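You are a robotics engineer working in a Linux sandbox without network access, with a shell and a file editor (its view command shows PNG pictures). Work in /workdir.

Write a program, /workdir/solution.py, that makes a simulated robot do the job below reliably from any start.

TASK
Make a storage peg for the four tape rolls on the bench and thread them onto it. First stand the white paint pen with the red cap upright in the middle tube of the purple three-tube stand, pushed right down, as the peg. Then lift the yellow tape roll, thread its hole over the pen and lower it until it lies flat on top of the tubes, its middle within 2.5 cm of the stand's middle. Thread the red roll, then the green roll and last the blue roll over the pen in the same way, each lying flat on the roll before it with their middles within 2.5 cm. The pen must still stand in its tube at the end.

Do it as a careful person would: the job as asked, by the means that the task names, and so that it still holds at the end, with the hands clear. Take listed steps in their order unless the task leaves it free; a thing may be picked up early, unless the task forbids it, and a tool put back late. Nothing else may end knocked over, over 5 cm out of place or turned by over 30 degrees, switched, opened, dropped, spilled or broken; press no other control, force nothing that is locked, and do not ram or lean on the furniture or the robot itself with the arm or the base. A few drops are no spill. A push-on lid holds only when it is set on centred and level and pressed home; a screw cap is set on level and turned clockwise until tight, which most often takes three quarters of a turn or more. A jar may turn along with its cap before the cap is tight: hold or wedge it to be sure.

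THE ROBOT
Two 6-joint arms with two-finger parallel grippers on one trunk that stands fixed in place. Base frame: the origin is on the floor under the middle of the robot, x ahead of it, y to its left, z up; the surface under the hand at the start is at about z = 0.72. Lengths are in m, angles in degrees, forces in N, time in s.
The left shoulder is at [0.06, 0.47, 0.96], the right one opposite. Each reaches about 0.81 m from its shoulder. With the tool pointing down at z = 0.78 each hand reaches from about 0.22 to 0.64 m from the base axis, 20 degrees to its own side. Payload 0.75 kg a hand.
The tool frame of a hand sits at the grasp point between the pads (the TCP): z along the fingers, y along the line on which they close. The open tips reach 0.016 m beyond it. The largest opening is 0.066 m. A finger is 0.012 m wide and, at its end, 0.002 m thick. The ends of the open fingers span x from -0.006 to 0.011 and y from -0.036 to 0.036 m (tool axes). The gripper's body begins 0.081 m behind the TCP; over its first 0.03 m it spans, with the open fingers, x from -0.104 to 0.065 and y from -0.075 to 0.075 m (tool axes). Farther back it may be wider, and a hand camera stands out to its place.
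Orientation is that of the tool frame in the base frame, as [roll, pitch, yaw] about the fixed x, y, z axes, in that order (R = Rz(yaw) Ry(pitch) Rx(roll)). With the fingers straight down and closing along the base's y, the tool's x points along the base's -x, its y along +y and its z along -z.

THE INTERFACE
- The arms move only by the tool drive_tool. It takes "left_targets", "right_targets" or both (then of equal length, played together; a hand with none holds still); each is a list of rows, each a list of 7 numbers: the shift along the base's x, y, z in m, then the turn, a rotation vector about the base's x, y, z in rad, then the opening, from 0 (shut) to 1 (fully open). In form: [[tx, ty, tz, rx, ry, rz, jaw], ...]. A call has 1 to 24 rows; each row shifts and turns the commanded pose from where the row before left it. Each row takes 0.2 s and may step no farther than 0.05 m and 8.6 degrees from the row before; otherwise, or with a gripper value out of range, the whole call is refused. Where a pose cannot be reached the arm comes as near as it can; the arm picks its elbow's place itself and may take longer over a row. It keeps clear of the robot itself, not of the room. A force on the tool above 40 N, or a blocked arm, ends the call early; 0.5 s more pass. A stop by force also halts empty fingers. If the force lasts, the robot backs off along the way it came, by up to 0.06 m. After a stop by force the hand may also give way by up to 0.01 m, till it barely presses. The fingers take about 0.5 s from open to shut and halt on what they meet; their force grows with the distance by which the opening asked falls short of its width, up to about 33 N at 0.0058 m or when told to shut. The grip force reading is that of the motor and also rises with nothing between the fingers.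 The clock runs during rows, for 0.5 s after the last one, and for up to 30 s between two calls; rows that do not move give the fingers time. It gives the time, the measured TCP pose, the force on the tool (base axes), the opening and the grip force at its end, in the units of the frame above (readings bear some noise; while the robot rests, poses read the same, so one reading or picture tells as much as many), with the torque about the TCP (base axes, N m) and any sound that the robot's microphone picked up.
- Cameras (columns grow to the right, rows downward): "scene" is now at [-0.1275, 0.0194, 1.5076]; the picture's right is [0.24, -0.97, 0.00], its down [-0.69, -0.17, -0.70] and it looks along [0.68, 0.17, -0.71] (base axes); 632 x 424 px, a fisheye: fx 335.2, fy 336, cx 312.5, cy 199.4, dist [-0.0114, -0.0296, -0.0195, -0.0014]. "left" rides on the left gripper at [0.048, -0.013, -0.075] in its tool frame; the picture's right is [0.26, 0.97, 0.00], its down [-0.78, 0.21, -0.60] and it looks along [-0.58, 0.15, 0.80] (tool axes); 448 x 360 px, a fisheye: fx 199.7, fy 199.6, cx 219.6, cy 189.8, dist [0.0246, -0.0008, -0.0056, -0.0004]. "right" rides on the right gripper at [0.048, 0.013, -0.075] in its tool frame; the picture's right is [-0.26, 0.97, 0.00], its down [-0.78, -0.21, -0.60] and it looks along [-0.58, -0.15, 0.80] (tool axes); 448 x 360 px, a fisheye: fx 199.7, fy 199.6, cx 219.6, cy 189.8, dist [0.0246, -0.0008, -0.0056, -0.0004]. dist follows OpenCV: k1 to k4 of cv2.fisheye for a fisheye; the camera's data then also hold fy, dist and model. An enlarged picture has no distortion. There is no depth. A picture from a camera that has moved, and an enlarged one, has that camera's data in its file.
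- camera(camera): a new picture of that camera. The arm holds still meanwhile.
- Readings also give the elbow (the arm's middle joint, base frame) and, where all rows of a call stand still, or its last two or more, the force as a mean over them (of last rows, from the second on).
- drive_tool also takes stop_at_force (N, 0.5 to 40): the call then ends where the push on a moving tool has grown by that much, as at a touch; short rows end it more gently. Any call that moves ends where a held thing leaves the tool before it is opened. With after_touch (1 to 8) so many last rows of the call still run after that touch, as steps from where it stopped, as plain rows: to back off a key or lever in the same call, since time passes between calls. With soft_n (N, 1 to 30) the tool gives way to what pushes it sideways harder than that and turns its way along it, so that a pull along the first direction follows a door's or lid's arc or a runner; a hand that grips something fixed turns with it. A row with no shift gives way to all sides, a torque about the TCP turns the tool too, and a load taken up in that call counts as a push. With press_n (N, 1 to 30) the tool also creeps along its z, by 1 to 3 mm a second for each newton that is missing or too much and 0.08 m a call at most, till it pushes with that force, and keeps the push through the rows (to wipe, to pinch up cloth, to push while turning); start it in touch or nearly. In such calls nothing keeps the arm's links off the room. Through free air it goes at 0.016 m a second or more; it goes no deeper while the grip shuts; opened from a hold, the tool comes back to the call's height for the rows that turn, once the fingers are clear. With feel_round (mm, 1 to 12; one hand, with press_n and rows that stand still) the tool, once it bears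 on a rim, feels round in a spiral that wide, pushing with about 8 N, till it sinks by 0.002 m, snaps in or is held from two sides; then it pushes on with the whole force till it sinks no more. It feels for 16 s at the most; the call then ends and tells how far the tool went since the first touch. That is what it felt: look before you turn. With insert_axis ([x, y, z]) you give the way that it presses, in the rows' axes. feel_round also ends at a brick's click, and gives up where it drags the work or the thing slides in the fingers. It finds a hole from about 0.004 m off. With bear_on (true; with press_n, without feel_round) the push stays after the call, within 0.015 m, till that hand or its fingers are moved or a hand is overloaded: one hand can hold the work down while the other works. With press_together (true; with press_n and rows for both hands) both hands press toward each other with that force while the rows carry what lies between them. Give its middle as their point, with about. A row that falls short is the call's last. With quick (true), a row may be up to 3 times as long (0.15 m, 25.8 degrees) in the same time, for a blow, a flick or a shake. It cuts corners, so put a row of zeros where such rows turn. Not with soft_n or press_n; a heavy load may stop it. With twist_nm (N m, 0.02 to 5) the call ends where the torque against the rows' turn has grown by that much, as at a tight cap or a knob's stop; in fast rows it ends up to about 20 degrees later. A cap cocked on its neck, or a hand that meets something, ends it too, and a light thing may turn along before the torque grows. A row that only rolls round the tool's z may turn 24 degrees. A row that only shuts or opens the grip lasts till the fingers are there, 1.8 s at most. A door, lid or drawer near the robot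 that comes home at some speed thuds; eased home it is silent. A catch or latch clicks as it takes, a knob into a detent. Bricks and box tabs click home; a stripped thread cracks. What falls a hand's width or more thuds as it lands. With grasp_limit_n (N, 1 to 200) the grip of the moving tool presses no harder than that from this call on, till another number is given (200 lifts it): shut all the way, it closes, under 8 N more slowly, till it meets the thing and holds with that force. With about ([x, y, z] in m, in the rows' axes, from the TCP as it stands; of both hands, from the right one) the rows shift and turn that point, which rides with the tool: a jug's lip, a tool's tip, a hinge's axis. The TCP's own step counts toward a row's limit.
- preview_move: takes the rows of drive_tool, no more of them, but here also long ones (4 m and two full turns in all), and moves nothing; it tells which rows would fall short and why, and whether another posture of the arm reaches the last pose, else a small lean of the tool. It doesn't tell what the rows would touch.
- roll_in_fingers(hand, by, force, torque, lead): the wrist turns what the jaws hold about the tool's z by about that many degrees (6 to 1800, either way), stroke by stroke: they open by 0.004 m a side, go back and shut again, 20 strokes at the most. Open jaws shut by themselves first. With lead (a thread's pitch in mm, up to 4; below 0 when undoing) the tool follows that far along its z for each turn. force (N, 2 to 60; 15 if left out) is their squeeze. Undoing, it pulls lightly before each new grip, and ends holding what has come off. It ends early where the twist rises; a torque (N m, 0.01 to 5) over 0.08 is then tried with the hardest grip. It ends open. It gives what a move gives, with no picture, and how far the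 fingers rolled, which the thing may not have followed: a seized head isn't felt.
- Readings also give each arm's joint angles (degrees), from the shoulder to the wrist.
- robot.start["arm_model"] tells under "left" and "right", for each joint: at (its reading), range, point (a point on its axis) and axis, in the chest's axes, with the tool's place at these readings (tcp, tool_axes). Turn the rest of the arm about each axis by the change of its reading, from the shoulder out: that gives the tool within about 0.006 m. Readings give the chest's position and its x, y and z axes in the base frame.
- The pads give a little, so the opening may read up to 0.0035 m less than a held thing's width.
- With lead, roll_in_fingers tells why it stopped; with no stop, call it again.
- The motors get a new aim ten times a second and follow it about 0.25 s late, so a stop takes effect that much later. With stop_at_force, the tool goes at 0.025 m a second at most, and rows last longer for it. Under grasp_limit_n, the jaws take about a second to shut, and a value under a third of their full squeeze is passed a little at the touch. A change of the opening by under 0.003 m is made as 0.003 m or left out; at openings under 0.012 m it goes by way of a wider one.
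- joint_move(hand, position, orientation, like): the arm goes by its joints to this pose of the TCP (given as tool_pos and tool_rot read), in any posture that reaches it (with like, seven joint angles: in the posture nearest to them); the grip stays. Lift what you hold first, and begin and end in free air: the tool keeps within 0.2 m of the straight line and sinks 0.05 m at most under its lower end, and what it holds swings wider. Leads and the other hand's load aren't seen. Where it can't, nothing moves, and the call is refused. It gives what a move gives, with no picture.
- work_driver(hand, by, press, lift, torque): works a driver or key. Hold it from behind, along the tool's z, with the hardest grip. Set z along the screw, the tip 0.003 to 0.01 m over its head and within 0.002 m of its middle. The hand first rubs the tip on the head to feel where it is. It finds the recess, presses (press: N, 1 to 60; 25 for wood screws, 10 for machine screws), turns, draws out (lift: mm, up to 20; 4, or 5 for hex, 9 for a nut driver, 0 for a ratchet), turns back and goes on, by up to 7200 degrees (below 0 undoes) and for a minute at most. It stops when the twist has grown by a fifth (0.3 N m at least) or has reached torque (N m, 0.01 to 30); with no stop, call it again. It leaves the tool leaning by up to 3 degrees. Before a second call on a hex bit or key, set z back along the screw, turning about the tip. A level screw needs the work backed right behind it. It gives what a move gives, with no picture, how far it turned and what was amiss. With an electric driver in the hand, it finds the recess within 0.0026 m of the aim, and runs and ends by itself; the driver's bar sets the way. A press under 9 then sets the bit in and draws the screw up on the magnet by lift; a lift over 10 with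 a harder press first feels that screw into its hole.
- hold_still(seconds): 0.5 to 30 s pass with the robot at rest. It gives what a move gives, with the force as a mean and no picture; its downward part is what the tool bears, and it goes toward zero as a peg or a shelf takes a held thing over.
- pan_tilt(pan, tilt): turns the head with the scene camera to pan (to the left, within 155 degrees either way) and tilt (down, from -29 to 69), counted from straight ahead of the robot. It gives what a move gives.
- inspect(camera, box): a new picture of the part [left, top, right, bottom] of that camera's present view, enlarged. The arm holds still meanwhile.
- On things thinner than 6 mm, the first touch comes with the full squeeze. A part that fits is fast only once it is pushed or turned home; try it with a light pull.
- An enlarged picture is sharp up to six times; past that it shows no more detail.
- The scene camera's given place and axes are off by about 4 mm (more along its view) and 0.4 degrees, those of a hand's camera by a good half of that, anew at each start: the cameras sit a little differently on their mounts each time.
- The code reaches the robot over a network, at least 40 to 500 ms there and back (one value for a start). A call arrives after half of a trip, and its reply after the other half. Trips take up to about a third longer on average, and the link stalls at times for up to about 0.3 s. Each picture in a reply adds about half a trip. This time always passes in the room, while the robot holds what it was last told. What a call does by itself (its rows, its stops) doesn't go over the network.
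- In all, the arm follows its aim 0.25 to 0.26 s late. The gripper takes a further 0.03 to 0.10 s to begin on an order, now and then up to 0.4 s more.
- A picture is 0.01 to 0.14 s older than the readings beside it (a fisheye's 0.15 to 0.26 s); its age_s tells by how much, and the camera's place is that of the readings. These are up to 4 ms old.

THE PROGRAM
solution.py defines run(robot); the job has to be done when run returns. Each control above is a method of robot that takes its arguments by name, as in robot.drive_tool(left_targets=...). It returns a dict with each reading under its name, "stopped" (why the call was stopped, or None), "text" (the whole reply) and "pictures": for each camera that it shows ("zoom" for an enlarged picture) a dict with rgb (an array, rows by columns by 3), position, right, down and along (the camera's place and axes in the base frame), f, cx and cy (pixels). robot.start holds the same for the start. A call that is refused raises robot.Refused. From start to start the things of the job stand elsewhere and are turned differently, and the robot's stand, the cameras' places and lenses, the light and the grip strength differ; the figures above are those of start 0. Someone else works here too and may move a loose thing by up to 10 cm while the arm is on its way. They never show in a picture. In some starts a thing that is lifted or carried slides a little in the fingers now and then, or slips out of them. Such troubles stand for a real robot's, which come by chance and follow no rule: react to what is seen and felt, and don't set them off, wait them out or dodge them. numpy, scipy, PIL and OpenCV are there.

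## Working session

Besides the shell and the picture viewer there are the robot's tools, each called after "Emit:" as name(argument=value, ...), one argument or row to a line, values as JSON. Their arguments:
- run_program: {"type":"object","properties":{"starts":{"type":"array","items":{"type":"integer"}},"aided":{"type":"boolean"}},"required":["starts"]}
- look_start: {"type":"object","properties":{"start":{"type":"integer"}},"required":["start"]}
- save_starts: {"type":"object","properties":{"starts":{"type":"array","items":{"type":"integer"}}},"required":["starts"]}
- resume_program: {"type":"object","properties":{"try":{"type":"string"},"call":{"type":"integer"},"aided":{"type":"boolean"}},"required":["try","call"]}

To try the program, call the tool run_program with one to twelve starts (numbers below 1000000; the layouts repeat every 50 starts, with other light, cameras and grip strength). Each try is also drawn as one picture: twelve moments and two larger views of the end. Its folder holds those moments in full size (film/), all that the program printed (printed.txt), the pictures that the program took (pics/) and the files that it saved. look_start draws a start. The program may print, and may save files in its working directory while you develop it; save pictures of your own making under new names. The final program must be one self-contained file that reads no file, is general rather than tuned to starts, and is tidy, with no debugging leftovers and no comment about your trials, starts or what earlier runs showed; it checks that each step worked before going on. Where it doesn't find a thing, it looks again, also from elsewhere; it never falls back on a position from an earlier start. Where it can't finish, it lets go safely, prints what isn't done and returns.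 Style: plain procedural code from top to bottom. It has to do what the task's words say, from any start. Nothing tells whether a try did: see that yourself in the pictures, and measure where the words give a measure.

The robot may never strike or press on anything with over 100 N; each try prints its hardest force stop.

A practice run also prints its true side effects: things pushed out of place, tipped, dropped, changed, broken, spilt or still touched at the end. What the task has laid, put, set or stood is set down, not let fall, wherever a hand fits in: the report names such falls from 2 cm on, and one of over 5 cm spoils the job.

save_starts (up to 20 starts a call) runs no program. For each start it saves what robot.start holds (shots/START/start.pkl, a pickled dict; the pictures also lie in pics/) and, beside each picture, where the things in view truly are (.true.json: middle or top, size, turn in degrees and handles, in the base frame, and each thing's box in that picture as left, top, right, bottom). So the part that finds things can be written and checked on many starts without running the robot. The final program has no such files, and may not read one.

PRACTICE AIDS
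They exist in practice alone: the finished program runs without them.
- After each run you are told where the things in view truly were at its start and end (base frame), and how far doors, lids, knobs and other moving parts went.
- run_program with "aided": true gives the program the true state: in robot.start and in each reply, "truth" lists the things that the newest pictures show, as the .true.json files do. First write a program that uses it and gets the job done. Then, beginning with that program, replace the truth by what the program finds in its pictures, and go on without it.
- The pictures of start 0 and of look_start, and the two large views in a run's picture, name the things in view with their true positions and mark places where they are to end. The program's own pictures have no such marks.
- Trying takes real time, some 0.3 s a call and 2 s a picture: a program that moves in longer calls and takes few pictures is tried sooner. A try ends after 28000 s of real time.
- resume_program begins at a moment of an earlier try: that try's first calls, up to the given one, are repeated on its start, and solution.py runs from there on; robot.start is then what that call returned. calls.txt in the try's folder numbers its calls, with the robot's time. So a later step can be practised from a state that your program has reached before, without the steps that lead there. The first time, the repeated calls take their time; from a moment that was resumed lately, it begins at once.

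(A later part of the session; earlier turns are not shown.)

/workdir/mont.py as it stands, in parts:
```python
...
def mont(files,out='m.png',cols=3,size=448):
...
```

Emit:
run_program(
  starts=[40,41,42,43,44,45,46,47,48,49],
  aided=false,
)

```text
start 40: the program ran to its end; ended at 252 s after 200 calls; force stops 0; side effects: none; picture: runs/044_start40/film.png
truly, at the start (base frame, m): paint pen middle [0.309, -0.02, 0.728], turned -90.0 degrees; paint pen stand middle well top [0.427, -0.018, 0.728], turned 90.0 degrees; tape roll middle [0.361, 0.207, 0.73], turned -96.0 degrees; assembly bench top [0.66, -0.05, 0.72], turned 0.0 degrees; tape roll middle [0.332, -0.233, 0.73], turned 90.0 degrees; tape roll middle [0.49, 0.284, 0.73], turned 156.0 degrees; masking tape middle [0.45, -0.25, 0.726], turned 0.0 degrees; paint pen cap middle [0.255, -0.02, 0.728], turned -90.0 degrees; paint pen stand middle [0.427, -0.018, 0.744], turned 90.0 degrees; printed mount middle [0.56, 0.115, 0.729], turned -88.0 degrees; paint pot cap middle [0.625, 0.225, 0.772], turned -92.0 degrees; paint pot middle [0.625, 0.225, 0.747], turned -92.0 degrees; printed mount middle [0.62, 0.12, 0.729], turned -95.0 degrees; printed vase middle [0.601, 0.371, 0.765], turned 20.0 degrees; paint pot cap middle [0.675, 0.195, 0.772], turned -88.0 degrees; idler wheel middle [0.562, -0.1, 0.729], turned -88.0 degrees
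truly, at the end (base frame, m): paint pen middle [0.427, -0.018, 0.789], turned 179.0 degrees; paint pen stand middle well top [0.427, -0.018, 0.728], turned 90.0 degrees; tape roll middle [0.434, -0.016, 0.778], turned 140.0 degrees; assembly bench top [0.66, -0.05, 0.72], turned 0.0 degrees; tape roll middle [0.431, -0.021, 0.798], turned 79.0 degrees; tape roll middle [0.428, -0.02, 0.818], turned 137.0 degrees; masking tape middle [0.424, -0.018, 0.834], turned 13.0 degrees; game turret middle [0.49, 0.6, 0.748], turned -95.0 degrees; game turret middle [0.43, 0.66, 0.748], turned -88.0 degrees; printed vase middle [0.602, 0.48, 0.765], turned 0.0 degrees; printed vase middle [0.601, 0.371, 0.765], turned 20.0 degrees; badge front middle [0.562, -0.385, 0.723], turned -88.0 degrees; leather key tag middle [0.58, -0.48, 0.722], turned -88.0 degrees; toy rocket middle [0.58, 0.62, 0.757], turned -95.0 degrees; badge back middle [0.562, -0.3, 0.723], turned -88.0 degrees; sponge middle [0.39, -0.78, 0.736]
truly, parts that move: insert press power switch turns from 0 (shut) to 24 (open) degrees: -0 at the start, -0 to -0 on the way, -0 at the end
The pen stands in the middle tube with the four rolls round it.

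start 41: the program ran to its end; ended at 352 s after 242 calls; force stops 0; side effects: none; picture: runs/044_start41/film.png
truly, at the start (base frame, m): paint pen middle [0.259, 0.03, 0.728], turned -90.0 degrees; paint pen stand middle well top [0.409, 0.044, 0.728], turned 90.0 degrees; tape roll middle [0.313, 0.267, 0.73], turned 85.0 degrees; assembly bench top [0.61, 0.0, 0.72], turned 0.0 degrees; tape roll middle [0.289, -0.079, 0.73], turned 10.0 degrees; tape roll middle [0.462, 0.287, 0.73], turned -177.0 degrees; masking tape middle [0.4, -0.2, 0.726], turned 0.0 degrees; paint pot cap middle [0.575, 0.275, 0.772], turned -92.0 degrees; paint pot middle [0.575, 0.275, 0.747], turned -92.0 degrees; printed vase middle [0.551, 0.421, 0.765], turned 20.0 degrees; ball bearing middle [0.505, -0.135, 0.723], turned -92.0 degrees; paint pot cap middle [0.63, 0.3, 0.772], turned -95.0 degrees; paint pot cap middle [0.625, 0.245, 0.772], turned -88.0 degrees; printed mount middle [0.51, 0.165, 0.729], turned -88.0 degrees; idler wheel middle [0.512, -0.05, 0.729], turned -88.0 degrees; ball bearing middle [0.545, -0.15, 0.723], turned -88.0 degrees
truly, at the end (base frame, m): paint pen middle [0.406, 0.049, 0.789], turned 8.0 degrees; paint pen stand middle well top [0.408, 0.046, 0.728], turned 90.0 degrees; tape roll middle [0.413, 0.05, 0.778], turned 141.0 degrees; assembly bench top [0.61, 0.0, 0.72], turned 0.0 degrees; tape roll middle [0.405, 0.045, 0.798], turned -6.0 degrees; tape roll middle [0.409, 0.052, 0.818], turned 69.0 degrees; masking tape middle [0.41, 0.048, 0.834], turned 105.0 degrees; game turret middle [0.44, 0.65, 0.748], turned -95.0 degrees; printed vase middle [0.552, 0.53, 0.765], turned 0.0 degrees; printed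 vase middle [0.551, 0.421, 0.765], turned 20.0 degrees; game turret middle [0.38, 0.71, 0.748], turned -88.0 degrees; leather key tag middle [0.53, -0.43, 0.722], turned -88.0 degrees; badge front middle [0.512, -0.335, 0.723], turned -88.0 degrees; test cube middle [0.53, -0.62, 0.73], turned -88.0 degrees; sponge middle [0.34, -0.73, 0.736]; paint pen middle [0.44, -0.711, 0.728], turned 0.0 degrees
truly, parts that move: insert press power switch turns from 0 (shut) to 24 (open) degrees: -0 at the start, -0 to -0 on the way, -0 at the end; bench scale tare button slides from 0 (shut) to 3 (open) mm: -0 at the start, -0 to -0 on the way, -0 at the end
The pen stands in the middle tube with the four rolls round it.

start 42: the program ran to its end; ended at 402 s after 256 calls; force stops 0; side effects: none; picture: runs/044_start42/film.png
truly, at the start (base frame, m): paint pen middle [0.259, 0.08, 0.728], turned -90.0 degrees; paint pen stand middle well top [0.435, 0.11, 0.728], turned 90.0 degrees; tape roll middle [0.282, 0.261, 0.73], turned 176.0 degrees; assembly bench top [0.61, 0.05, 0.72], turned 0.0 degrees; tape roll middle [0.326, -0.041, 0.73], turned -4.0 degrees; tape roll middle [0.403, 0.303, 0.73], turned -168.0 degrees; masking tape middle [0.401, -0.191, 0.726], turned 3.0 degrees; paint pot cap middle [0.575, 0.325, 0.772], turned -92.0 degrees; paint pot middle [0.575, 0.325, 0.747], turned -92.0 degrees; printed mount middle [0.51, 0.215, 0.729], turned -88.0 degrees; paint pot cap middle [0.625, 0.295, 0.772], turned -88.0 degrees; paint pot cap middle [0.63, 0.35, 0.772], turned -95.0 degrees; printed vase middle [0.551, 0.471, 0.765], turned 20.0 degrees; printed mount middle [0.57, 0.22, 0.729], turned -95.0 degrees; paint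 pot middle [0.625, 0.295, 0.747], turned -88.0 degrees; brass insert middle [0.505, 0.145, 0.726], turned -92.0 degrees
truly, at the end (base frame, m): paint pen middle [0.437, 0.107, 0.789], turned 16.0 degrees; paint pen stand middle well top [0.437, 0.109, 0.728], turned 90.0 degrees; tape roll middle [0.444, 0.108, 0.778], turned 177.0 degrees; assembly bench top [0.61, 0.05, 0.72], turned 0.0 degrees; tape roll middle [0.442, 0.108, 0.798], turned -53.0 degrees; tape roll middle [0.44, 0.108, 0.818], turned -177.0 degrees; masking tape middle [0.435, 0.108, 0.834], turned 63.0 degrees; printed vase middle [0.551, 0.471, 0.765], turned 20.0 degrees; printed vase middle [0.552, 0.58, 0.765], turned 0.0 degrees; sponge middle [0.34, -0.68, 0.736]; game turret middle [0.44, 0.7, 0.748], turned -95.0 degrees; paint pen middle [0.44, -0.661, 0.728], turned 0.0 degrees; test cube middle [0.53, -0.57, 0.73], turned -88.0 degrees; leather key tag middle [0.53, -0.38, 0.722], turned -88.0 degrees; paint pot cap middle [0.575, 0.325, 0.772], turned -92.0 degrees; game turret middle [0.38, 0.76, 0.748], turned -88.0 degrees
truly, parts that move: insert press power switch turns from 0 (shut) to 24 (open) degrees: -0 at the start, -0 to -0 on the way, -0 at the end
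The pen stands in the middle tube with the four rolls round it.

start 43: the program ran to its end; ended at 367 s after 280 calls; force stops 0; side effects: none; picture: runs/044_start43/film.png
truly, at the start (base frame, m): paint pen middle [0.309, -0.02, 0.728], turned -90.0 degrees; paint pen stand middle well top [0.441, -0.061, 0.728], turned 90.0 degrees; tape roll middle [0.315, 0.207, 0.73], turned -117.0 degrees; assembly bench top [0.66, -0.05, 0.72], turned 0.0 degrees; tape roll middle [0.319, -0.213, 0.73], turned -87.0 degrees; tape roll middle [0.447, 0.286, 0.73], turned 176.0 degrees; masking tape middle [0.47, -0.31, 0.726], turned 94.0 degrees; paint pen stand middle [0.441, -0.061, 0.744], turned 90.0 degrees; ball bearing middle [0.555, -0.185, 0.723], turned -92.0 degrees; paint pen cap middle [0.255, -0.02, 0.728], turned -90.0 degrees; idler wheel middle [0.562, -0.1, 0.729], turned -88.0 degrees; badge back middle [0.562, -0.3, 0.723], turned -88.0 degrees; ball bearing middle [0.595, -0.2, 0.723], turned -88.0 degrees; ball bearing middle [0.63, -0.18, 0.723], turned -95.0 degrees; printed mount middle [0.56, 0.115, 0.729], turned -88.0 degrees; idler wheel middle [0.63, -0.08, 0.729], turned -95.0 degrees
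truly, at the end (base frame, m): paint pen middle [0.441, -0.059, 0.789], turned 8.0 degrees; paint pen stand middle well top [0.441, -0.061, 0.728], turned 90.0 degrees; tape roll middle [0.446, -0.059, 0.778], turned -115.0 degrees; assembly bench top [0.66, -0.05, 0.72], turned 0.0 degrees; tape roll middle [0.443, -0.058, 0.798], turned -147.0 degrees; tape roll middle [0.442, -0.061, 0.818], turned -177.0 degrees; masking tape middle [0.441, -0.056, 0.834], turned -171.0 degrees; game turret middle [0.49, 0.6, 0.748], turned -95.0 degrees; game turret middle [0.43, 0.66, 0.748], turned -88.0 degrees; printed vase middle [0.602, 0.48, 0.765], turned 0.0 degrees; printed vase middle [0.601, 0.371, 0.765], turned 20.0 degrees; leather key tag middle [0.58, -0.48, 0.722], turned -88.0 degrees; badge front middle [0.562, -0.385, 0.723], turned -88.0 degrees; brass eyelet middle [0.575, -0.545, 0.722], turned -95.0 degrees; toy rocket middle [0.58, 0.62, 0.757], turned -95.0 degrees; badge back middle [0.562, -0.3, 0.723], turned -88.0 degrees
truly, parts that move: insert press power switch turns from 0 (shut) to 24 (open) degrees: -0 at the start, -0 to -0 on the way, -0 at the end
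The pen stands in the middle tube with the four rolls round it.

start 44: the program ran to its end; ended at 408 s after 287 calls; force stops 0; side effects: none; picture: runs/044_start44/film.png
truly, at the start (base frame, m): paint pen middle [0.309, -0.02, 0.728], turned -90.0 degrees; paint pen stand middle well top [0.426, 0.035, 0.728], turned 90.0 degrees; tape roll middle [0.321, 0.237, 0.73], turned -14.0 degrees; assembly bench top [0.66, -0.05, 0.72], turned 0.0 degrees; tape roll middle [0.334, -0.192, 0.73], turned 90.0 degrees; tape roll middle [0.438, 0.277, 0.73], turned -95.0 degrees; masking tape middle [0.472, -0.24, 0.726], turned 88.0 degrees; ball bearing middle [0.555, -0.185, 0.723], turned -92.0 degrees; idler wheel middle [0.562, -0.1, 0.729], turned -88.0 degrees; paint pen cap middle [0.255, -0.02, 0.728], turned -90.0 degrees; paint pen stand middle [0.426, 0.035, 0.744], turned 90.0 degrees; badge back middle [0.562, -0.3, 0.723], turned -88.0 degrees; ball bearing middle [0.595, -0.2, 0.723], turned -88.0 degrees; ball bearing middle [0.63, -0.18, 0.723], turned -95.0 degrees; idler wheel middle [0.63, -0.08, 0.729], turned -95.0 degrees; badge front middle [0.562, -0.385, 0.723], turned -88.0 degrees
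truly, at the end (base frame, m): paint pen middle [0.426, 0.048, 0.789], turned 168.0 degrees; paint pen stand middle well top [0.424, 0.045, 0.728], turned 91.0 degrees; tape roll middle [0.427, 0.047, 0.778], turned -13.0 degrees; assembly bench top [0.66, -0.05, 0.72], turned 0.0 degrees; tape roll middle [0.426, 0.045, 0.798], turned 79.0 degrees; tape roll middle [0.428, 0.049, 0.818], turned -102.0 degrees; masking tape middle [0.426, 0.046, 0.834], turned 54.0 degrees; game turret middle [0.49, 0.6, 0.748], turned -95.0 degrees; game turret middle [0.43, 0.66, 0.748], turned -88.0 degrees; printed vase middle [0.602, 0.48, 0.765], turned 0.0 degrees; printed vase middle [0.601, 0.371, 0.765], turned 20.0 degrees; leather key tag middle [0.58, -0.48, 0.722], turned -88.0 degrees; badge front middle [0.562, -0.385, 0.723], turned -88.0 degrees; toy rocket middle [0.58, 0.62, 0.757], turned -95.0 degrees; sponge middle [0.39, -0.78, 0.736]; badge back middle [0.562, -0.3, 0.723], turned -88.0 degrees
truly, parts that move: insert press power switch turns from 0 (shut) to 24 (open) degrees: -0 at the start, -0 to -0 on the way, -0 at the end
The pen stands in the middle tube with the four rolls round it.

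start 45: the program ran to its end; ended at 265 s after 213 calls; force stops 0; side effects: none; picture: runs/044_start45/film.png
truly, at the start (base frame, m): paint pen middle [0.359, 0.03, 0.728], turned -90.0 degrees; paint pen stand middle well top [0.47, 0.003, 0.728], turned 90.0 degrees; tape roll middle [0.392, 0.255, 0.73], turned 19.0 degrees; assembly bench top [0.71, 0.0, 0.72], turned 0.0 degrees; tape roll middle [0.387, -0.152, 0.73], turned -177.0 degrees; tape roll middle [0.569, 0.282, 0.73], turned -12.0 degrees; masking tape middle [0.52, -0.161, 0.726], turned -178.0 degrees; paint pen stand middle [0.47, 0.003, 0.744], turned 90.0 degrees; paint pen cap middle [0.305, 0.03, 0.728], turned -90.0 degrees; ball bearing middle [0.605, -0.135, 0.723], turned -92.0 degrees; idler wheel middle [0.612, -0.05, 0.729], turned -88.0 degrees; ball bearing middle [0.645, -0.15, 0.723], turned -88.0 degrees; badge back middle [0.612, -0.25, 0.723], turned -88.0 degrees; ball bearing middle [0.68, -0.13, 0.723], turned -95.0 degrees; idler wheel middle [0.68, -0.03, 0.729], turned -95.0 degrees; printed mount middle [0.61, 0.165, 0.729], turned -88.0 degrees
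truly, at the end (base frame, m): paint pen middle [0.472, 0.002, 0.789], turned 6.0 degrees; paint pen stand middle well top [0.471, 0.002, 0.728], turned 90.0 degrees; tape roll middle [0.476, 0.004, 0.778], turned 16.0 degrees; assembly bench top [0.71, 0.0, 0.72], turned 0.0 degrees; tape roll middle [0.476, -0.002, 0.798], turned -88.0 degrees; tape roll middle [0.474, 0.002, 0.818], turned -41.0 degrees; masking tape middle [0.473, 0.003, 0.834], turned 174.0 degrees; game turret middle [0.54, 0.65, 0.748], turned -95.0 degrees; game turret middle [0.48, 0.71, 0.748], turned -88.0 degrees; sponge middle [0.44, -0.73, 0.736]; brass eyelet middle [0.6, -0.515, 0.722], turned -88.0 degrees; printed vase middle [0.652, 0.53, 0.765], turned 0.0 degrees; printed vase middle [0.651, 0.421, 0.765], turned 20.0 degrees; brass eyelet middle [0.625, -0.495, 0.722], turned -95.0 degrees; paint pen middle [0.54, -0.711, 0.728], turned 0.0 degrees; leather key tag middle [0.63, -0.43, 0.722], turned -88.0 degrees
truly, parts that move: insert press power switch turns from 0 (shut) to 24 (open) degrees: -0 at the start, -0 to -0 on the way, -0 at the end; bench scale tare button slides from 0 (shut) to 3 (open) mm: -0 at the start, -0 to -0 on the way, -0 at the end; insert press ram slides from 0 (shut) to 58 (open) mm: -0 at the start, -0 to -0 on the way, -0 at the end
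The pen stands in the middle tube with the four rolls round it.

start 46: the program ran to its end; ended at 350 s after 247 calls; force stops 0; side effects: none; picture: runs/044_start46/film.png
truly, at the start (base frame, m): paint pen middle [0.259, 0.03, 0.728], turned -90.0 degrees; paint pen stand middle well top [0.414, 0.068, 0.728], turned 90.0 degrees; tape roll middle [0.337, 0.23, 0.73], turned 12.0 degrees; assembly bench top [0.61, 0.0, 0.72], turned 0.0 degrees; tape roll middle [0.256, -0.147, 0.73], turned 82.0 degrees; tape roll middle [0.458, 0.311, 0.73], turned 168.0 degrees; masking tape middle [0.4, -0.2, 0.726], turned 0.0 degrees; paint pen cap middle [0.205, 0.03, 0.728], turned -90.0 degrees; paint pen stand middle [0.414, 0.068, 0.744], turned 90.0 degrees; printed mount middle [0.51, 0.165, 0.729], turned -88.0 degrees; idler wheel middle [0.512, -0.05, 0.729], turned -88.0 degrees; paint pot cap middle [0.575, 0.275, 0.772], turned -92.0 degrees; ball bearing middle [0.505, -0.135, 0.723], turned -92.0 degrees; paint pot middle [0.575, 0.275, 0.747], turned -92.0 degrees; printed mount middle [0.57, 0.17, 0.729], turned -95.0 degrees; paint pot cap middle [0.625, 0.245, 0.772], turned -88.0 degrees
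truly, at the end (base frame, m): paint pen middle [0.415, 0.066, 0.789], turned 8.0 degrees; paint pen stand middle well top [0.414, 0.068, 0.728], turned 90.0 degrees; tape roll middle [0.412, 0.069, 0.778], turned 70.0 degrees; assembly bench top [0.61, 0.0, 0.72], turned 0.0 degrees; tape roll middle [0.417, 0.063, 0.798], turned 68.0 degrees; tape roll middle [0.418, 0.068, 0.818], turned 50.0 degrees; masking tape middle [0.413, 0.066, 0.834], turned 96.0 degrees; game turret middle [0.44, 0.65, 0.748], turned -95.0 degrees; printed vase middle [0.552, 0.53, 0.765], turned 0.0 degrees; printed vase middle [0.551, 0.421, 0.765], turned 20.0 degrees; game turret middle [0.38, 0.71, 0.748], turned -88.0 degrees; leather key tag middle [0.53, -0.43, 0.722], turned -88.0 degrees; badge front middle [0.512, -0.335, 0.723], turned -88.0 degrees; test cube middle [0.53, -0.62, 0.73], turned -88.0 degrees; toy rocket middle [0.53, 0.67, 0.757], turned -95.0 degrees; sponge middle [0.34, -0.73, 0.736]
truly, parts that move: insert press power switch turns from 0 (shut) to 24 (open) degrees: -0 at the start, -0 to -0 on the way, -0 at the end; bench scale tare button slides from 0 (shut) to 3 (open) mm: -0 at the start, -0 to -0 on the way, -0 at the end
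The pen stands in the middle tube with the four rolls round it.

start 47: the program ran to its end; ended at 277 s after 201 calls; force stops 0; side effects: none; picture: runs/044_start47/film.png
truly, at the start (base frame, m): paint pen middle [0.309, 0.03, 0.728], turned -90.0 degrees; paint pen stand middle well top [0.453, 0.013, 0.728], turned 90.0 degrees; tape roll middle [0.333, 0.26, 0.73], turned -87.0 degrees; assembly bench top [0.66, 0.0, 0.72], turned 0.0 degrees; tape roll middle [0.315, -0.187, 0.73], turned 99.0 degrees; tape roll middle [0.535, 0.309, 0.73], turned -170.0 degrees; masking tape middle [0.428, -0.229, 0.726], turned 90.0 degrees; paint pen stand middle [0.453, 0.013, 0.744], turned 90.0 degrees; ball bearing middle [0.555, -0.135, 0.723], turned -92.0 degrees; printed mount middle [0.56, 0.165, 0.729], turned -88.0 degrees; brass insert middle [0.555, 0.095, 0.726], turned -92.0 degrees; paint pen cap middle [0.255, 0.03, 0.728], turned -90.0 degrees; idler wheel middle [0.562, -0.05, 0.729], turned -88.0 degrees; ball bearing middle [0.595, -0.15, 0.723], turned -88.0 degrees; badge back middle [0.562, -0.25, 0.723], turned -88.0 degrees; paint pot cap middle [0.625, 0.275, 0.772], turned -92.0 degrees
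truly, at the end (base frame, m): paint pen middle [0.456, 0.011, 0.789], turned 13.0 degrees; paint pen stand middle well top [0.454, 0.012, 0.728], turned 90.0 degrees; tape roll middle [0.46, 0.015, 0.778], turned -77.0 degrees; assembly bench top [0.66, 0.0, 0.72], turned 0.0 degrees; tape roll middle [0.458, 0.008, 0.798], turned 85.0 degrees; tape roll middle [0.459, 0.013, 0.818], turned 76.0 degrees; masking tape middle [0.454, 0.012, 0.834], turned 98.0 degrees; game turret middle [0.49, 0.65, 0.748], turned -95.0 degrees; game turret middle [0.43, 0.71, 0.748], turned -88.0 degrees; printed vase middle [0.602, 0.53, 0.765], turned 0.0 degrees; printed vase middle [0.601, 0.421, 0.765], turned 20.0 degrees; brass eyelet middle [0.55, -0.515, 0.722], turned -88.0 degrees; sponge middle [0.39, -0.73, 0.736]; brass eyelet middle [0.575, -0.495, 0.722], turned -95.0 degrees; leather key tag middle [0.58, -0.43, 0.722], turned -88.0 degrees; paint pen middle [0.49, -0.711, 0.728], turned 0.0 degrees
truly, parts that move: insert press power switch turns from 0 (shut) to 24 (open) degrees: -0 at the start, -0 to -0 on the way, -0 at the end; bench scale tare button slides from 0 (shut) to 3 (open) mm: -0 at the start, -0 to -0 on the way, -0 at the end
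The pen stands in the middle tube with the four rolls round it.

start 48: the program ran to its end; ended at 321 s after 225 calls; force stops 0; side effects: none; picture: runs/044_start48/film.png
truly, at the start (base frame, m): paint pen middle [0.309, 0.03, 0.728], turned -90.0 degrees; paint pen stand middle well top [0.422, -0.032, 0.728], turned 90.0 degrees; tape roll middle [0.315, 0.194, 0.73], turned -82.0 degrees; assembly bench top [0.66, 0.0, 0.72], turned 0.0 degrees; tape roll middle [0.307, -0.083, 0.73], turned 175.0 degrees; tape roll middle [0.506, 0.292, 0.73], turned -74.0 degrees; masking tape middle [0.385, -0.223, 0.726], turned -87.0 degrees; paint pen stand middle [0.422, -0.032, 0.744], turned 90.0 degrees; ball bearing middle [0.555, -0.135, 0.723], turned -92.0 degrees; idler wheel middle [0.562, -0.05, 0.729], turned -88.0 degrees; badge back middle [0.562, -0.25, 0.723], turned -88.0 degrees; ball bearing middle [0.595, -0.15, 0.723], turned -88.0 degrees; paint pen cap middle [0.255, 0.03, 0.728], turned -90.0 degrees; ball bearing middle [0.63, -0.13, 0.723], turned -95.0 degrees; idler wheel middle [0.63, -0.03, 0.729], turned -95.0 degrees; badge back middle [0.63, -0.24, 0.723], turned -95.0 degrees
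truly, at the end (base frame, m): paint pen middle [0.423, -0.035, 0.789], turned 14.0 degrees; paint pen stand middle well top [0.422, -0.033, 0.728], turned 90.0 degrees; tape roll middle [0.426, -0.03, 0.778], turned -78.0 degrees; assembly bench top [0.66, 0.0, 0.72], turned 0.0 degrees; tape roll middle [0.429, -0.036, 0.798], turned 169.0 degrees; tape roll middle [0.425, -0.035, 0.818], turned -113.0 degrees; masking tape middle [0.421, -0.035, 0.834], turned 8.0 degrees; game turret middle [0.49, 0.65, 0.748], turned -95.0 degrees; game turret middle [0.43, 0.71, 0.748], turned -88.0 degrees; printed vase middle [0.602, 0.53, 0.765], turned 0.0 degrees; printed vase middle [0.601, 0.421, 0.765], turned 20.0 degrees; sponge middle [0.39, -0.73, 0.736]; leather key tag middle [0.58, -0.43, 0.722], turned -88.0 degrees; paint pen middle [0.49, -0.711, 0.728], turned 0.0 degrees; badge front middle [0.562, -0.335, 0.723], turned -88.0 degrees; test cube middle [0.58, -0.62, 0.73], turned -88.0 degrees
truly, parts that move: insert press power switch turns from 0 (shut) to 24 (open) degrees: -0 at the start, -0 to -0 on the way, -0 at the end; bench scale tare button slides from 0 (shut) to 3 (open) mm: -0 at the start, -0 to -0 on the way, -0 at the end
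The pen stands in the middle tube with the four rolls round it.

start 49: the program ran to its end; ended at 298 s after 221 calls; force stops 0; side effects: none; picture: runs/044_start49/film.png
truly, at the start (base frame, m): paint pen middle [0.359, 0.03, 0.728], turned -90.0 degrees; paint pen stand middle well top [0.504, 0.09, 0.728], turned 90.0 degrees; tape roll middle [0.366, 0.181, 0.73], turned -153.0 degrees; assembly bench top [0.71, 0.0, 0.72], turned 0.0 degrees; tape roll middle [0.399, -0.097, 0.73], turned -176.0 degrees; tape roll middle [0.543, 0.311, 0.73], turned 7.0 degrees; masking tape middle [0.423, -0.28, 0.726], turned 93.0 degrees; paint pen cap middle [0.305, 0.03, 0.728], turned -90.0 degrees; ball bearing middle [0.605, -0.135, 0.723], turned -92.0 degrees; idler wheel middle [0.612, -0.05, 0.729], turned -88.0 degrees; paint pen stand middle [0.504, 0.09, 0.744], turned 90.0 degrees; badge back middle [0.612, -0.25, 0.723], turned -88.0 degrees; ball bearing middle [0.645, -0.15, 0.723], turned -88.0 degrees; paint pot cap middle [0.675, 0.275, 0.772], turned -92.0 degrees; printed mount middle [0.61, 0.165, 0.729], turned -88.0 degrees; badge front middle [0.612, -0.335, 0.723], turned -88.0 degrees
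truly, at the end (base frame, m): paint pen middle [0.504, 0.09, 0.789], turned -2.0 degrees; paint pen stand middle well top [0.504, 0.09, 0.728], turned 90.0 degrees; tape roll middle [0.509, 0.093, 0.778], turned 93.0 degrees; assembly bench top [0.71, 0.0, 0.72], turned 0.0 degrees; tape roll middle [0.506, 0.085, 0.798], turned -115.0 degrees; tape roll middle [0.507, 0.092, 0.818], turned -5.0 degrees; masking tape middle [0.505, 0.089, 0.834], turned 63.0 degrees; game turret middle [0.54, 0.65, 0.748], turned -95.0 degrees; game turret middle [0.48, 0.71, 0.748], turned -88.0 degrees; sponge middle [0.44, -0.73, 0.736]; printed vase middle [0.652, 0.53, 0.765], turned 0.0 degrees; printed vase middle [0.651, 0.421, 0.765], turned 20.0 degrees; paint pen middle [0.54, -0.711, 0.728], turned 0.0 degrees; leather key tag middle [0.63, -0.43, 0.722], turned -88.0 degrees; badge front middle [0.612, -0.335, 0.723], turned -88.0 degrees; test cube middle [0.63, -0.62, 0.73], turned -88.0 degrees
truly, parts that move: insert press power switch turns from 0 (shut) to 24 (open) degrees: -0 at the start, -0 to -0 on the way, -0 at the end; bench scale tare button slides from 0 (shut) to 3 (open) mm: -0 at the start, -0 to -0 on the way, -0 at the end
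The pen stands in the middle tube with the four rolls round it.
```

```bash
cd /workdir && ls runs/044_start44 runs/044_start44/film; ls runs/044_start44/pics | tail -6; head -12 runs/044_start44/calls.txt | cut -c1-220; grep -il "left the tool\|thud\|stopped" runs/044_start*/calls.txt; for d in runs/044_start*; do echo $d $(wc -l < $d/calls.txt) $(cat $d/printed.txt); done
```

```text
runs/044_start44:
calls.txt
film
film.png
pics
printed.txt
solution.py

runs/044_start44/film:
00_0s.png
01_30s.png
02_53s.png
03_82s.png
04_122s.png
05_161s.png
06_190s.png
07_243s.png
08_295s.png
09_347s.png
10_359s.png
11_408s.png
315_zoom.json
315_zoom.png
322_zoom.json
322_zoom.png
323_zoom.json
323_zoom.png
1 0.1 s camera
2 0.4 s camera
3 2.0 s pan_tilt
4 4.3 s drive_tool
5 6.5 s drive_tool
6 6.7 s camera
7 7.2 s inspect
8 7.6 s camera
9 8.2 s inspect
10 12.1 s drive_tool
11 13.8 s drive_tool
12 14.0 s inspect
runs/044_start40 200 The pen stands in the middle tube with the four rolls round it.
runs/044_start41 242 The pen stands in the middle tube with the four rolls round it.
runs/044_start42 256 The pen stands in the middle tube with the four rolls round it.
runs/044_start43 280 The pen stands in the middle tube with the four rolls round it.
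runs/044_start44 287 The pen stands in the middle tube with the four rolls round it.
runs/044_start45 213 The pen stands in the middle tube with the four rolls round it.
runs/044_start46 247 The pen stands in the middle tube with the four rolls round it.
runs/044_start47 201 The pen stands in the middle tube with the four rolls round it.
runs/044_start48 225 The pen stands in the middle tube with the four rolls round it.
runs/044_start49 221 The pen stands in the middle tube with the four rolls round it.
```

View /workdir/runs/044_start44/film.png

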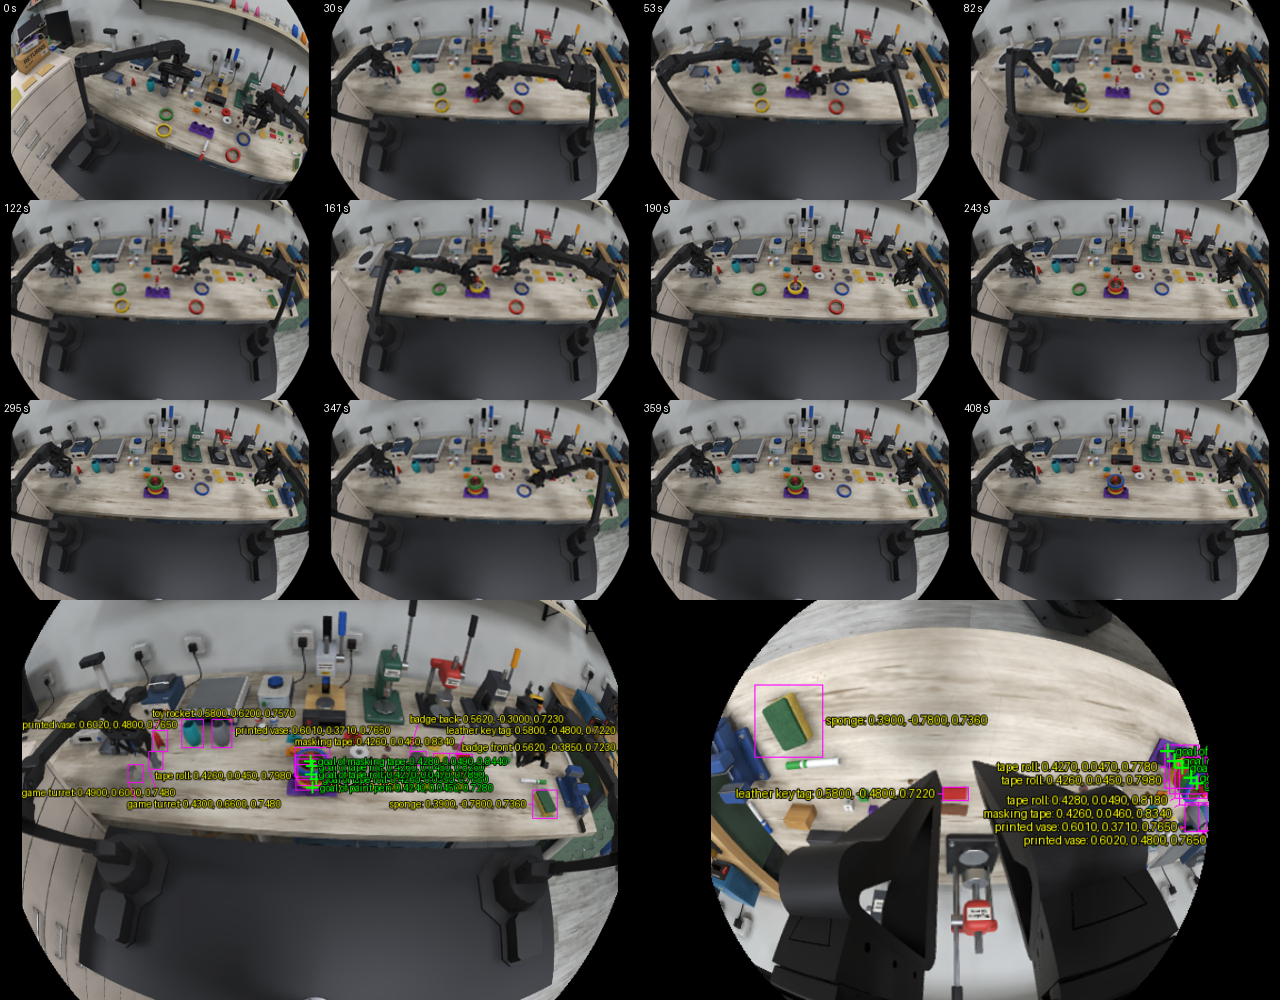

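```bash
cd /workdir && cat mont.py; cat runs/044_start44/pics/323_zoom.json | head -40 | tr -d '\n ' ; echo; python3 - <<'EOF'
import glob,cv2
from mont import mont
ims=[]
for s in range(40,50):
    f=sorted(glob.glob(f'runs/044_start{s}/pics/*_zoom.png'))[-2:]
    for p in f:
        im=cv2.imread(p); cv2.putText(im,str(s),(5,30),0,1,(255,0,255),2); ims.append(im)
mont(ims,'m.png',5+1,270)
EOF
for s in 40 41 42 43 44 45 46 47 48 49; do echo -n "$s: "; awk '{c=substr($4,1,1); if(c=="d")c="."; printf "%s",c}' runs/044_start$s/calls.txt; echo; done
```

```text
import sys,cv2,numpy as np
def mont(files,out='m.png',cols=3,size=448):
    ims=[]
    for f in files:
        im=cv2.imread(f) if isinstance(f,str) else f
        s=size/max(im.shape[:2]); im=cv2.resize(im,None,fx=s,fy=s,interpolation=cv2.INTER_CUBIC if s>1 else cv2.INTER_AREA)
        if isinstance(f,str): cv2.putText(im,f.split('/')[-1][:-4],(3,14),0,0.5,(255,0,255),1)
        ims.append(im)
    H=max(i.shape[0] for i in ims); W=max(i.shape[1] for i in ims)
    ims=[cv2.copyMakeBorder(i,0,H-i.shape[0],0,W-i.shape[1],0) for i in ims]
    while len(ims)%cols: ims.append(np.zeros_like(ims[0]))
    cv2.imwrite(out,np.vstack([np.hstack(ims[i:i+cols]) for i in range(0,len(ims),cols)]))
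if __name__=='__main__':
    mont(sys.argv[3:],cols=int(sys.argv[1]),size=int(sys.argv[2]))
{"position":[0.3587,0.2338,0.9785],"right":[0.8434,0.5052,-0.1828],"down":[0.2313,-0.0343,0.9723],"along":[0.4849,-0.8624,-0.1457],"f":369.5,"cx":205.7,"cy":549.7,"age_s":0.152}
40: ccp..cici..i.i.........ii.ii.ii.ii....ii......ii.cici..i.i...........ii..ii.ii....ii.cici..i.i.........ii..ii....ii..ii....ii.cici..i.i.........ii...ii.ii....ii.cici..i.i.........ii..ii..ii.ii.....ii.
41: ccp..ciciii.ci...i.i.................cici..i.i.........ii.ii.ii.ii.ii....ii......ii.cici..i.i.ci..i.i..........ii..ii.ii.ii.....ii.cici..i.i..........ii....ii....ii.cici..i.i...........ii.ii.ii....ii.cici..i.i...........ii..ii..ii..ii.....ii.
42: ccp..ciciii.ci...i.i.i..................cici..i.i..........ii.ii.ii.ii.ii.....ii......ii.cici..i.ci..i.i..........ii.ii.ii.ii....ii....ii.cici..i.i.........ii..ii..ii.ii.....ii.cici..i.i.........ii..ii.ii.ii....ii.cici..i.i..........ii....ii..ii.ii.....ii.
43: ccp..cici..i.i.ci..i.i.................cici..i.i.........ii.ii.ii.ii.ii....ii.....ii.cici..i.i..........ii...ii..ii.ii....ii.cici..i.i..........ii.cici..i.i.cici..i.i.........ii.ii....ii.ii.....ii.cici..i.i...........ii..ii....ii.ii.....ii.cici..i.i...........ii.ii.ii..ii.....ii.
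44: ccp..cici..i.i.........ii.ii.ii.ii....ii......ii.cici..i.i..........ii............ii.cici..i.i..........ii..ii.ii....ii.ii..ii.....ii.cici..i.i..........ii..ii...ii....ii.cici..i.i..........ii..ii.ii.....ii.cici..i.i..........ii.cici..i.i.........ii.cici..i.i..........ii...ii.ii.....ii.
45: ccp..cici..i.i.........ii..ii.ii.ii.ii.ii....ii.....ii.cici..i.i..........ii..ii...ii....ii..ii....ii.cici..i.i...........ii.ii...ii..ii....ii.cici..i.i.........ii...ii..ii....ii.cici..i.i.........ii..ii.ii....ii.
46: ccp..ciciii.ci...i.i................cici..i.i..........ii....ii.ii.ii.ii.ii....ii.....ii.cici..i.i...........ii..ii.ii....ii.cici..i.i..........ii....ii..ii.ii....ii.cici..i.i...........ii..ii..ii.ii....ii.cici..i.i...........ii..ii..ii.ii.....ii.
47: ccp..cici..i.i.........ii.ii.ii.ii.ii....ii......ii.cici..i.i..........ii.ii..ii.ii....ii.cici..i.i..........ii..ii..ii.ii....ii.cici..i.i..........ii..ii.....ii.cici..i.i..........ii.ii..ii.ii.....ii.
48: ccp..cici..i.i.........ii.ii.ii.ii.ii.ii.....ii......ii.cici..i.i..........ii.ii...ii.ii....ii.cici..i.i........ii..ii....ii..ii....ii.cici..i.i.cici..i.i.........ii.ii..ii.ii.....ii.cici..i.i...........ii...ii..ii.ii.....ii.
49: ccp..cici..i.i.........ii.ii.ii.ii.ii....ii......ii.cici..i.i...........ii....ii...ii..ii..ii....ii.cici..i.i..cici..i.i..........ii....ii....ii....ii.cici..i.i.........ii..ii.ii.....ii.cici..i.i.........ii..ii.ii.....ii.
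```

View /workdir/m.png

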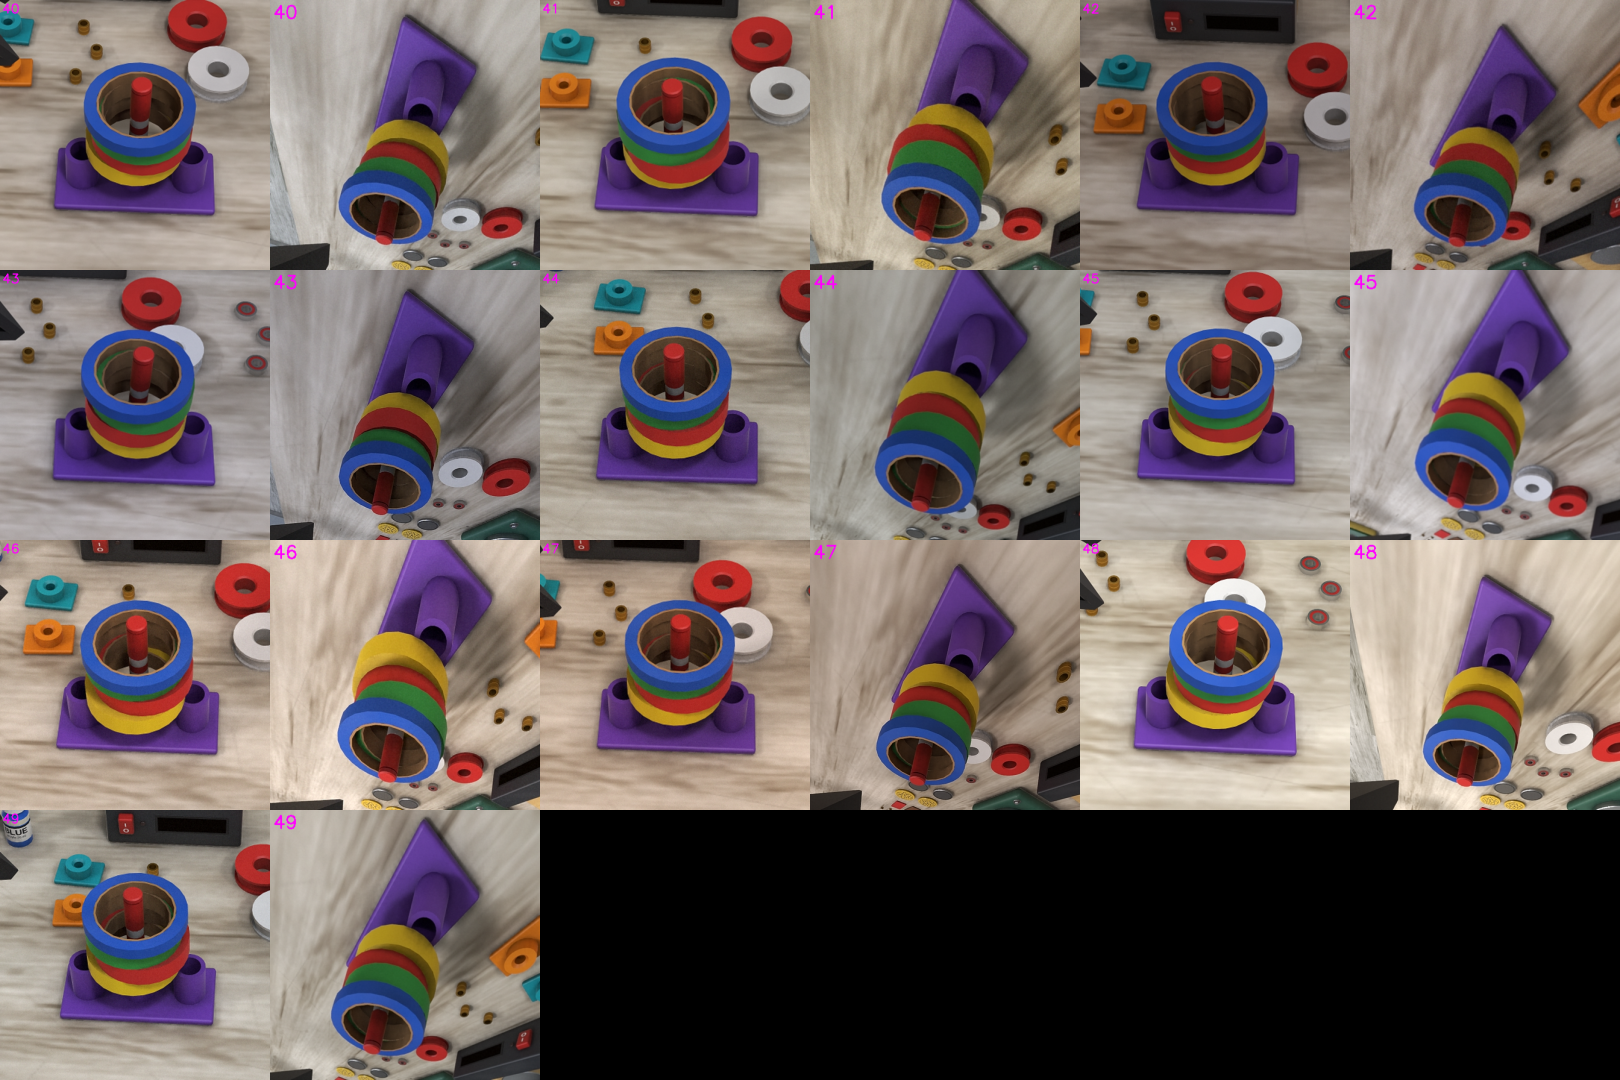

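```bash
cd /workdir && python3 - <<'EOF'
import glob,cv2
from mont import mont
def pics(s):
    calls=[l.split() for l in open(f'runs/044_start{s}/calls.txt')]
    P=sorted(glob.glob(f'runs/044_start{s}/pics/*.png'))
    return calls,P
for s in (43,44):
    calls,P=pics(s)
    print(s,len(P),sum(c[3] in('camera','inspect') for c in calls))
    print(' '.join(p.split('/')[-1][:-4].replace('_zoom','z').replace('_scene','S').replace('_left','L').replace('_right','R') for p in P))
    print(' '.join(f"{c[0]}{c[3][0]}@{c[1]}" for c in calls if (s==44 and (48<=int(c[0])<=135 or 205<=int(c[0])<=262)) or (s==43 and 124<=int(c[0])<=162)))
EOF
```

```text
43 113 110
000L 000R 000S 001L 002R 007S 008z 009S 010z 014z 016z 019S 020z 024z 026z 049S 050z 051S 052z 056z 058z 071z 072z 074z 075z 077z 078z 081z 082z 084z 085z 091z 092z 100z 101z 103S 104z 105S 106z 109z 112z 125z 126z 131z 132z 135z 136z 138z 139z 145z 146z 149S 150z 151S 152z 155z 157z 170z 171z 173S 174z 175S 176z 179z 181z 184S 185z 186S 187z 190z 192z 204z 205z 207z 208z 213z 214z 217z 218z 224z 225z 228S 229z 230S 231z 234z 236z 249z 250z 254z 255z 260z 261z 263z 264z 271z 272z 274S 275z 276S 277z 280z 282z 295z 296z 299z 300z 302z 303z 306z 307z 313z 314z
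124i@161.2 125d@164.1 126c@164.5 127i@164.7 128c@165.0 129i@165.1 130d@168.6 131d@170.4 132i@170.5 133d@171.8 134i@171.9 135d@173.2 136d@174.6 137d@176.1 138d@177.7 139d@179.3 140d@180.1 141d@181.3 142d@183.5 143d@188.3 144d@191.3 145i@191.4 146i@191.7 147d@194.7 148c@195.0 149i@195.4 150c@195.7 151i@195.8 152d@199.0 153d@200.8 154i@200.8 155d@202.1 156i@202.2 157d@206.7 158c@206.8 159i@207.2 160c@207.6 161i@207.8 162d@212.7
44 111 108
000L 000R 000S 001L 002R 007S 008z 009S 010z 014z 016z 029z 030z 032z 033z 035z 036z 039z 040z 046z 047z 056z 057z 060S 061z 062S 063z 067z 069z 083z 084z 101z 102z 104S 105z 106S 107z 110z 113z 126z 127z 131z 132z 134z 135z 140z 141z 144z 145z 148z 149z 156z 157z 160S 161z 162S 163z 166z 168z 181z 182z 185z 186z 191z 192z 198z 199z 201S 202z 203S 204z 207z 209z 222z 223z 226z 227z 229z 230z 237z 238z 240S 241z 242S 243z 246z 248z 260z 261z 264S 265z 266S 267z 270z 272z 283z 284z 286S 287z 288S 289z 292z 294z 306z 307z 311z 312z 314z 315z 322z 323z
48i@65.2 49d@68.4 50c@68.7 51i@69.1 52c@69.5 53i@69.8 54d@73.7 55d@75.6 56i@75.8 57d@77.2 58i@77.4 59d@78.8 60d@80.1 61d@81.8 62d@83.5 63d@85.2 64d@86.0 65d@87.3 66d@92.8 67d@94.0 68d@97.0 69i@97.2 70i@97.6 71d@100.4 72d@103.6 73d@104.5 74d@106.2 75d@107.9 76d@109.5 77d@111.2 78d@112.9 79d@113.8 80d@115.5 81d@117.6 82d@122.3 83i@122.5 84i@122.9 85d@126.2 86c@126.5 87i@126.9 88c@127.3 89i@127.6 90d@131.5 91d@133.4 92i@133.6 93d@135.1 94i@135.2 95d@136.7 96d@137.9 97d@139.6 98d@141.3 99d@143.0 100d@143.9 101d@145.2 102d@150.7 103d@151.8 104d@155.1 105i@155.2 106i@155.6 107d@160.6 108d@161.5 109i@161.7 110i@162.2 111d@163.5 112i@163.7 113i@164.1 114d@165.5 115d@166.6 116d@167.5 117d@168.4 118i@168.7 119i@169.1 120d@170.5 121i@170.7 122i@171.0 123d@172.3 124d@173.4 125i@173.6 126i@173.9 127d@176.2 128d@177.9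 129d@179.4 130d@181.7 131d@185.6 132i@185.8 133i@186.2 134d@189.3 135c@189.7 205i@289.8 206i@290.4 207d@293.5 208c@293.9 209i@294.4 210c@294.8 211i@295.1 212d@299.6 213d@301.3 214i@301.4 215d@302.9 216i@303.1 217d@304.5 218d@306.0 219d@307.7 220d@309.4 221d@311.1 222d@311.9 223d@313.2 224d@315.9 225d@321.1 226d@324.4 227i@324.6 228i@325.1 229d@328.2 230c@328.5 231i@328.9 232c@329.4 233i@329.6 234d@332.8 235d@334.6 236i@334.8 237d@336.2 238i@336.4 239d@337.9 240d@339.4 241d@341.1 242d@342.8 243d@343.8 244d@345.1 245d@347.3 246d@351.4 247d@354.3 248i@354.5 249i@354.9 250d@357.9 251c@358.2 252i@358.7 253c@359.1 254i@359.4 255d@362.7 256d@364.4 257i@364.6 258d@366.0 259i@366.2 260d@367.7 261d@369.1 262d@370.1
```

```bash
cd /workdir && python3 - <<'EOF'
import glob
from mont import mont
g=lambda s,n: glob.glob(f'runs/044_start{s}/pics/{n:03d}_*.png')[0]
mont([g(44,n) for n in (56,63,69,83,84,101,107,126,127,131,132,134,135,140,141,144,145,148,149,156,243,248,260,267,272,283,289,294)]+[g(43,n) for n in (152,157,170,176,179,181,187)],'m.png',7,240)
EOF
```

```text
(no output)
```

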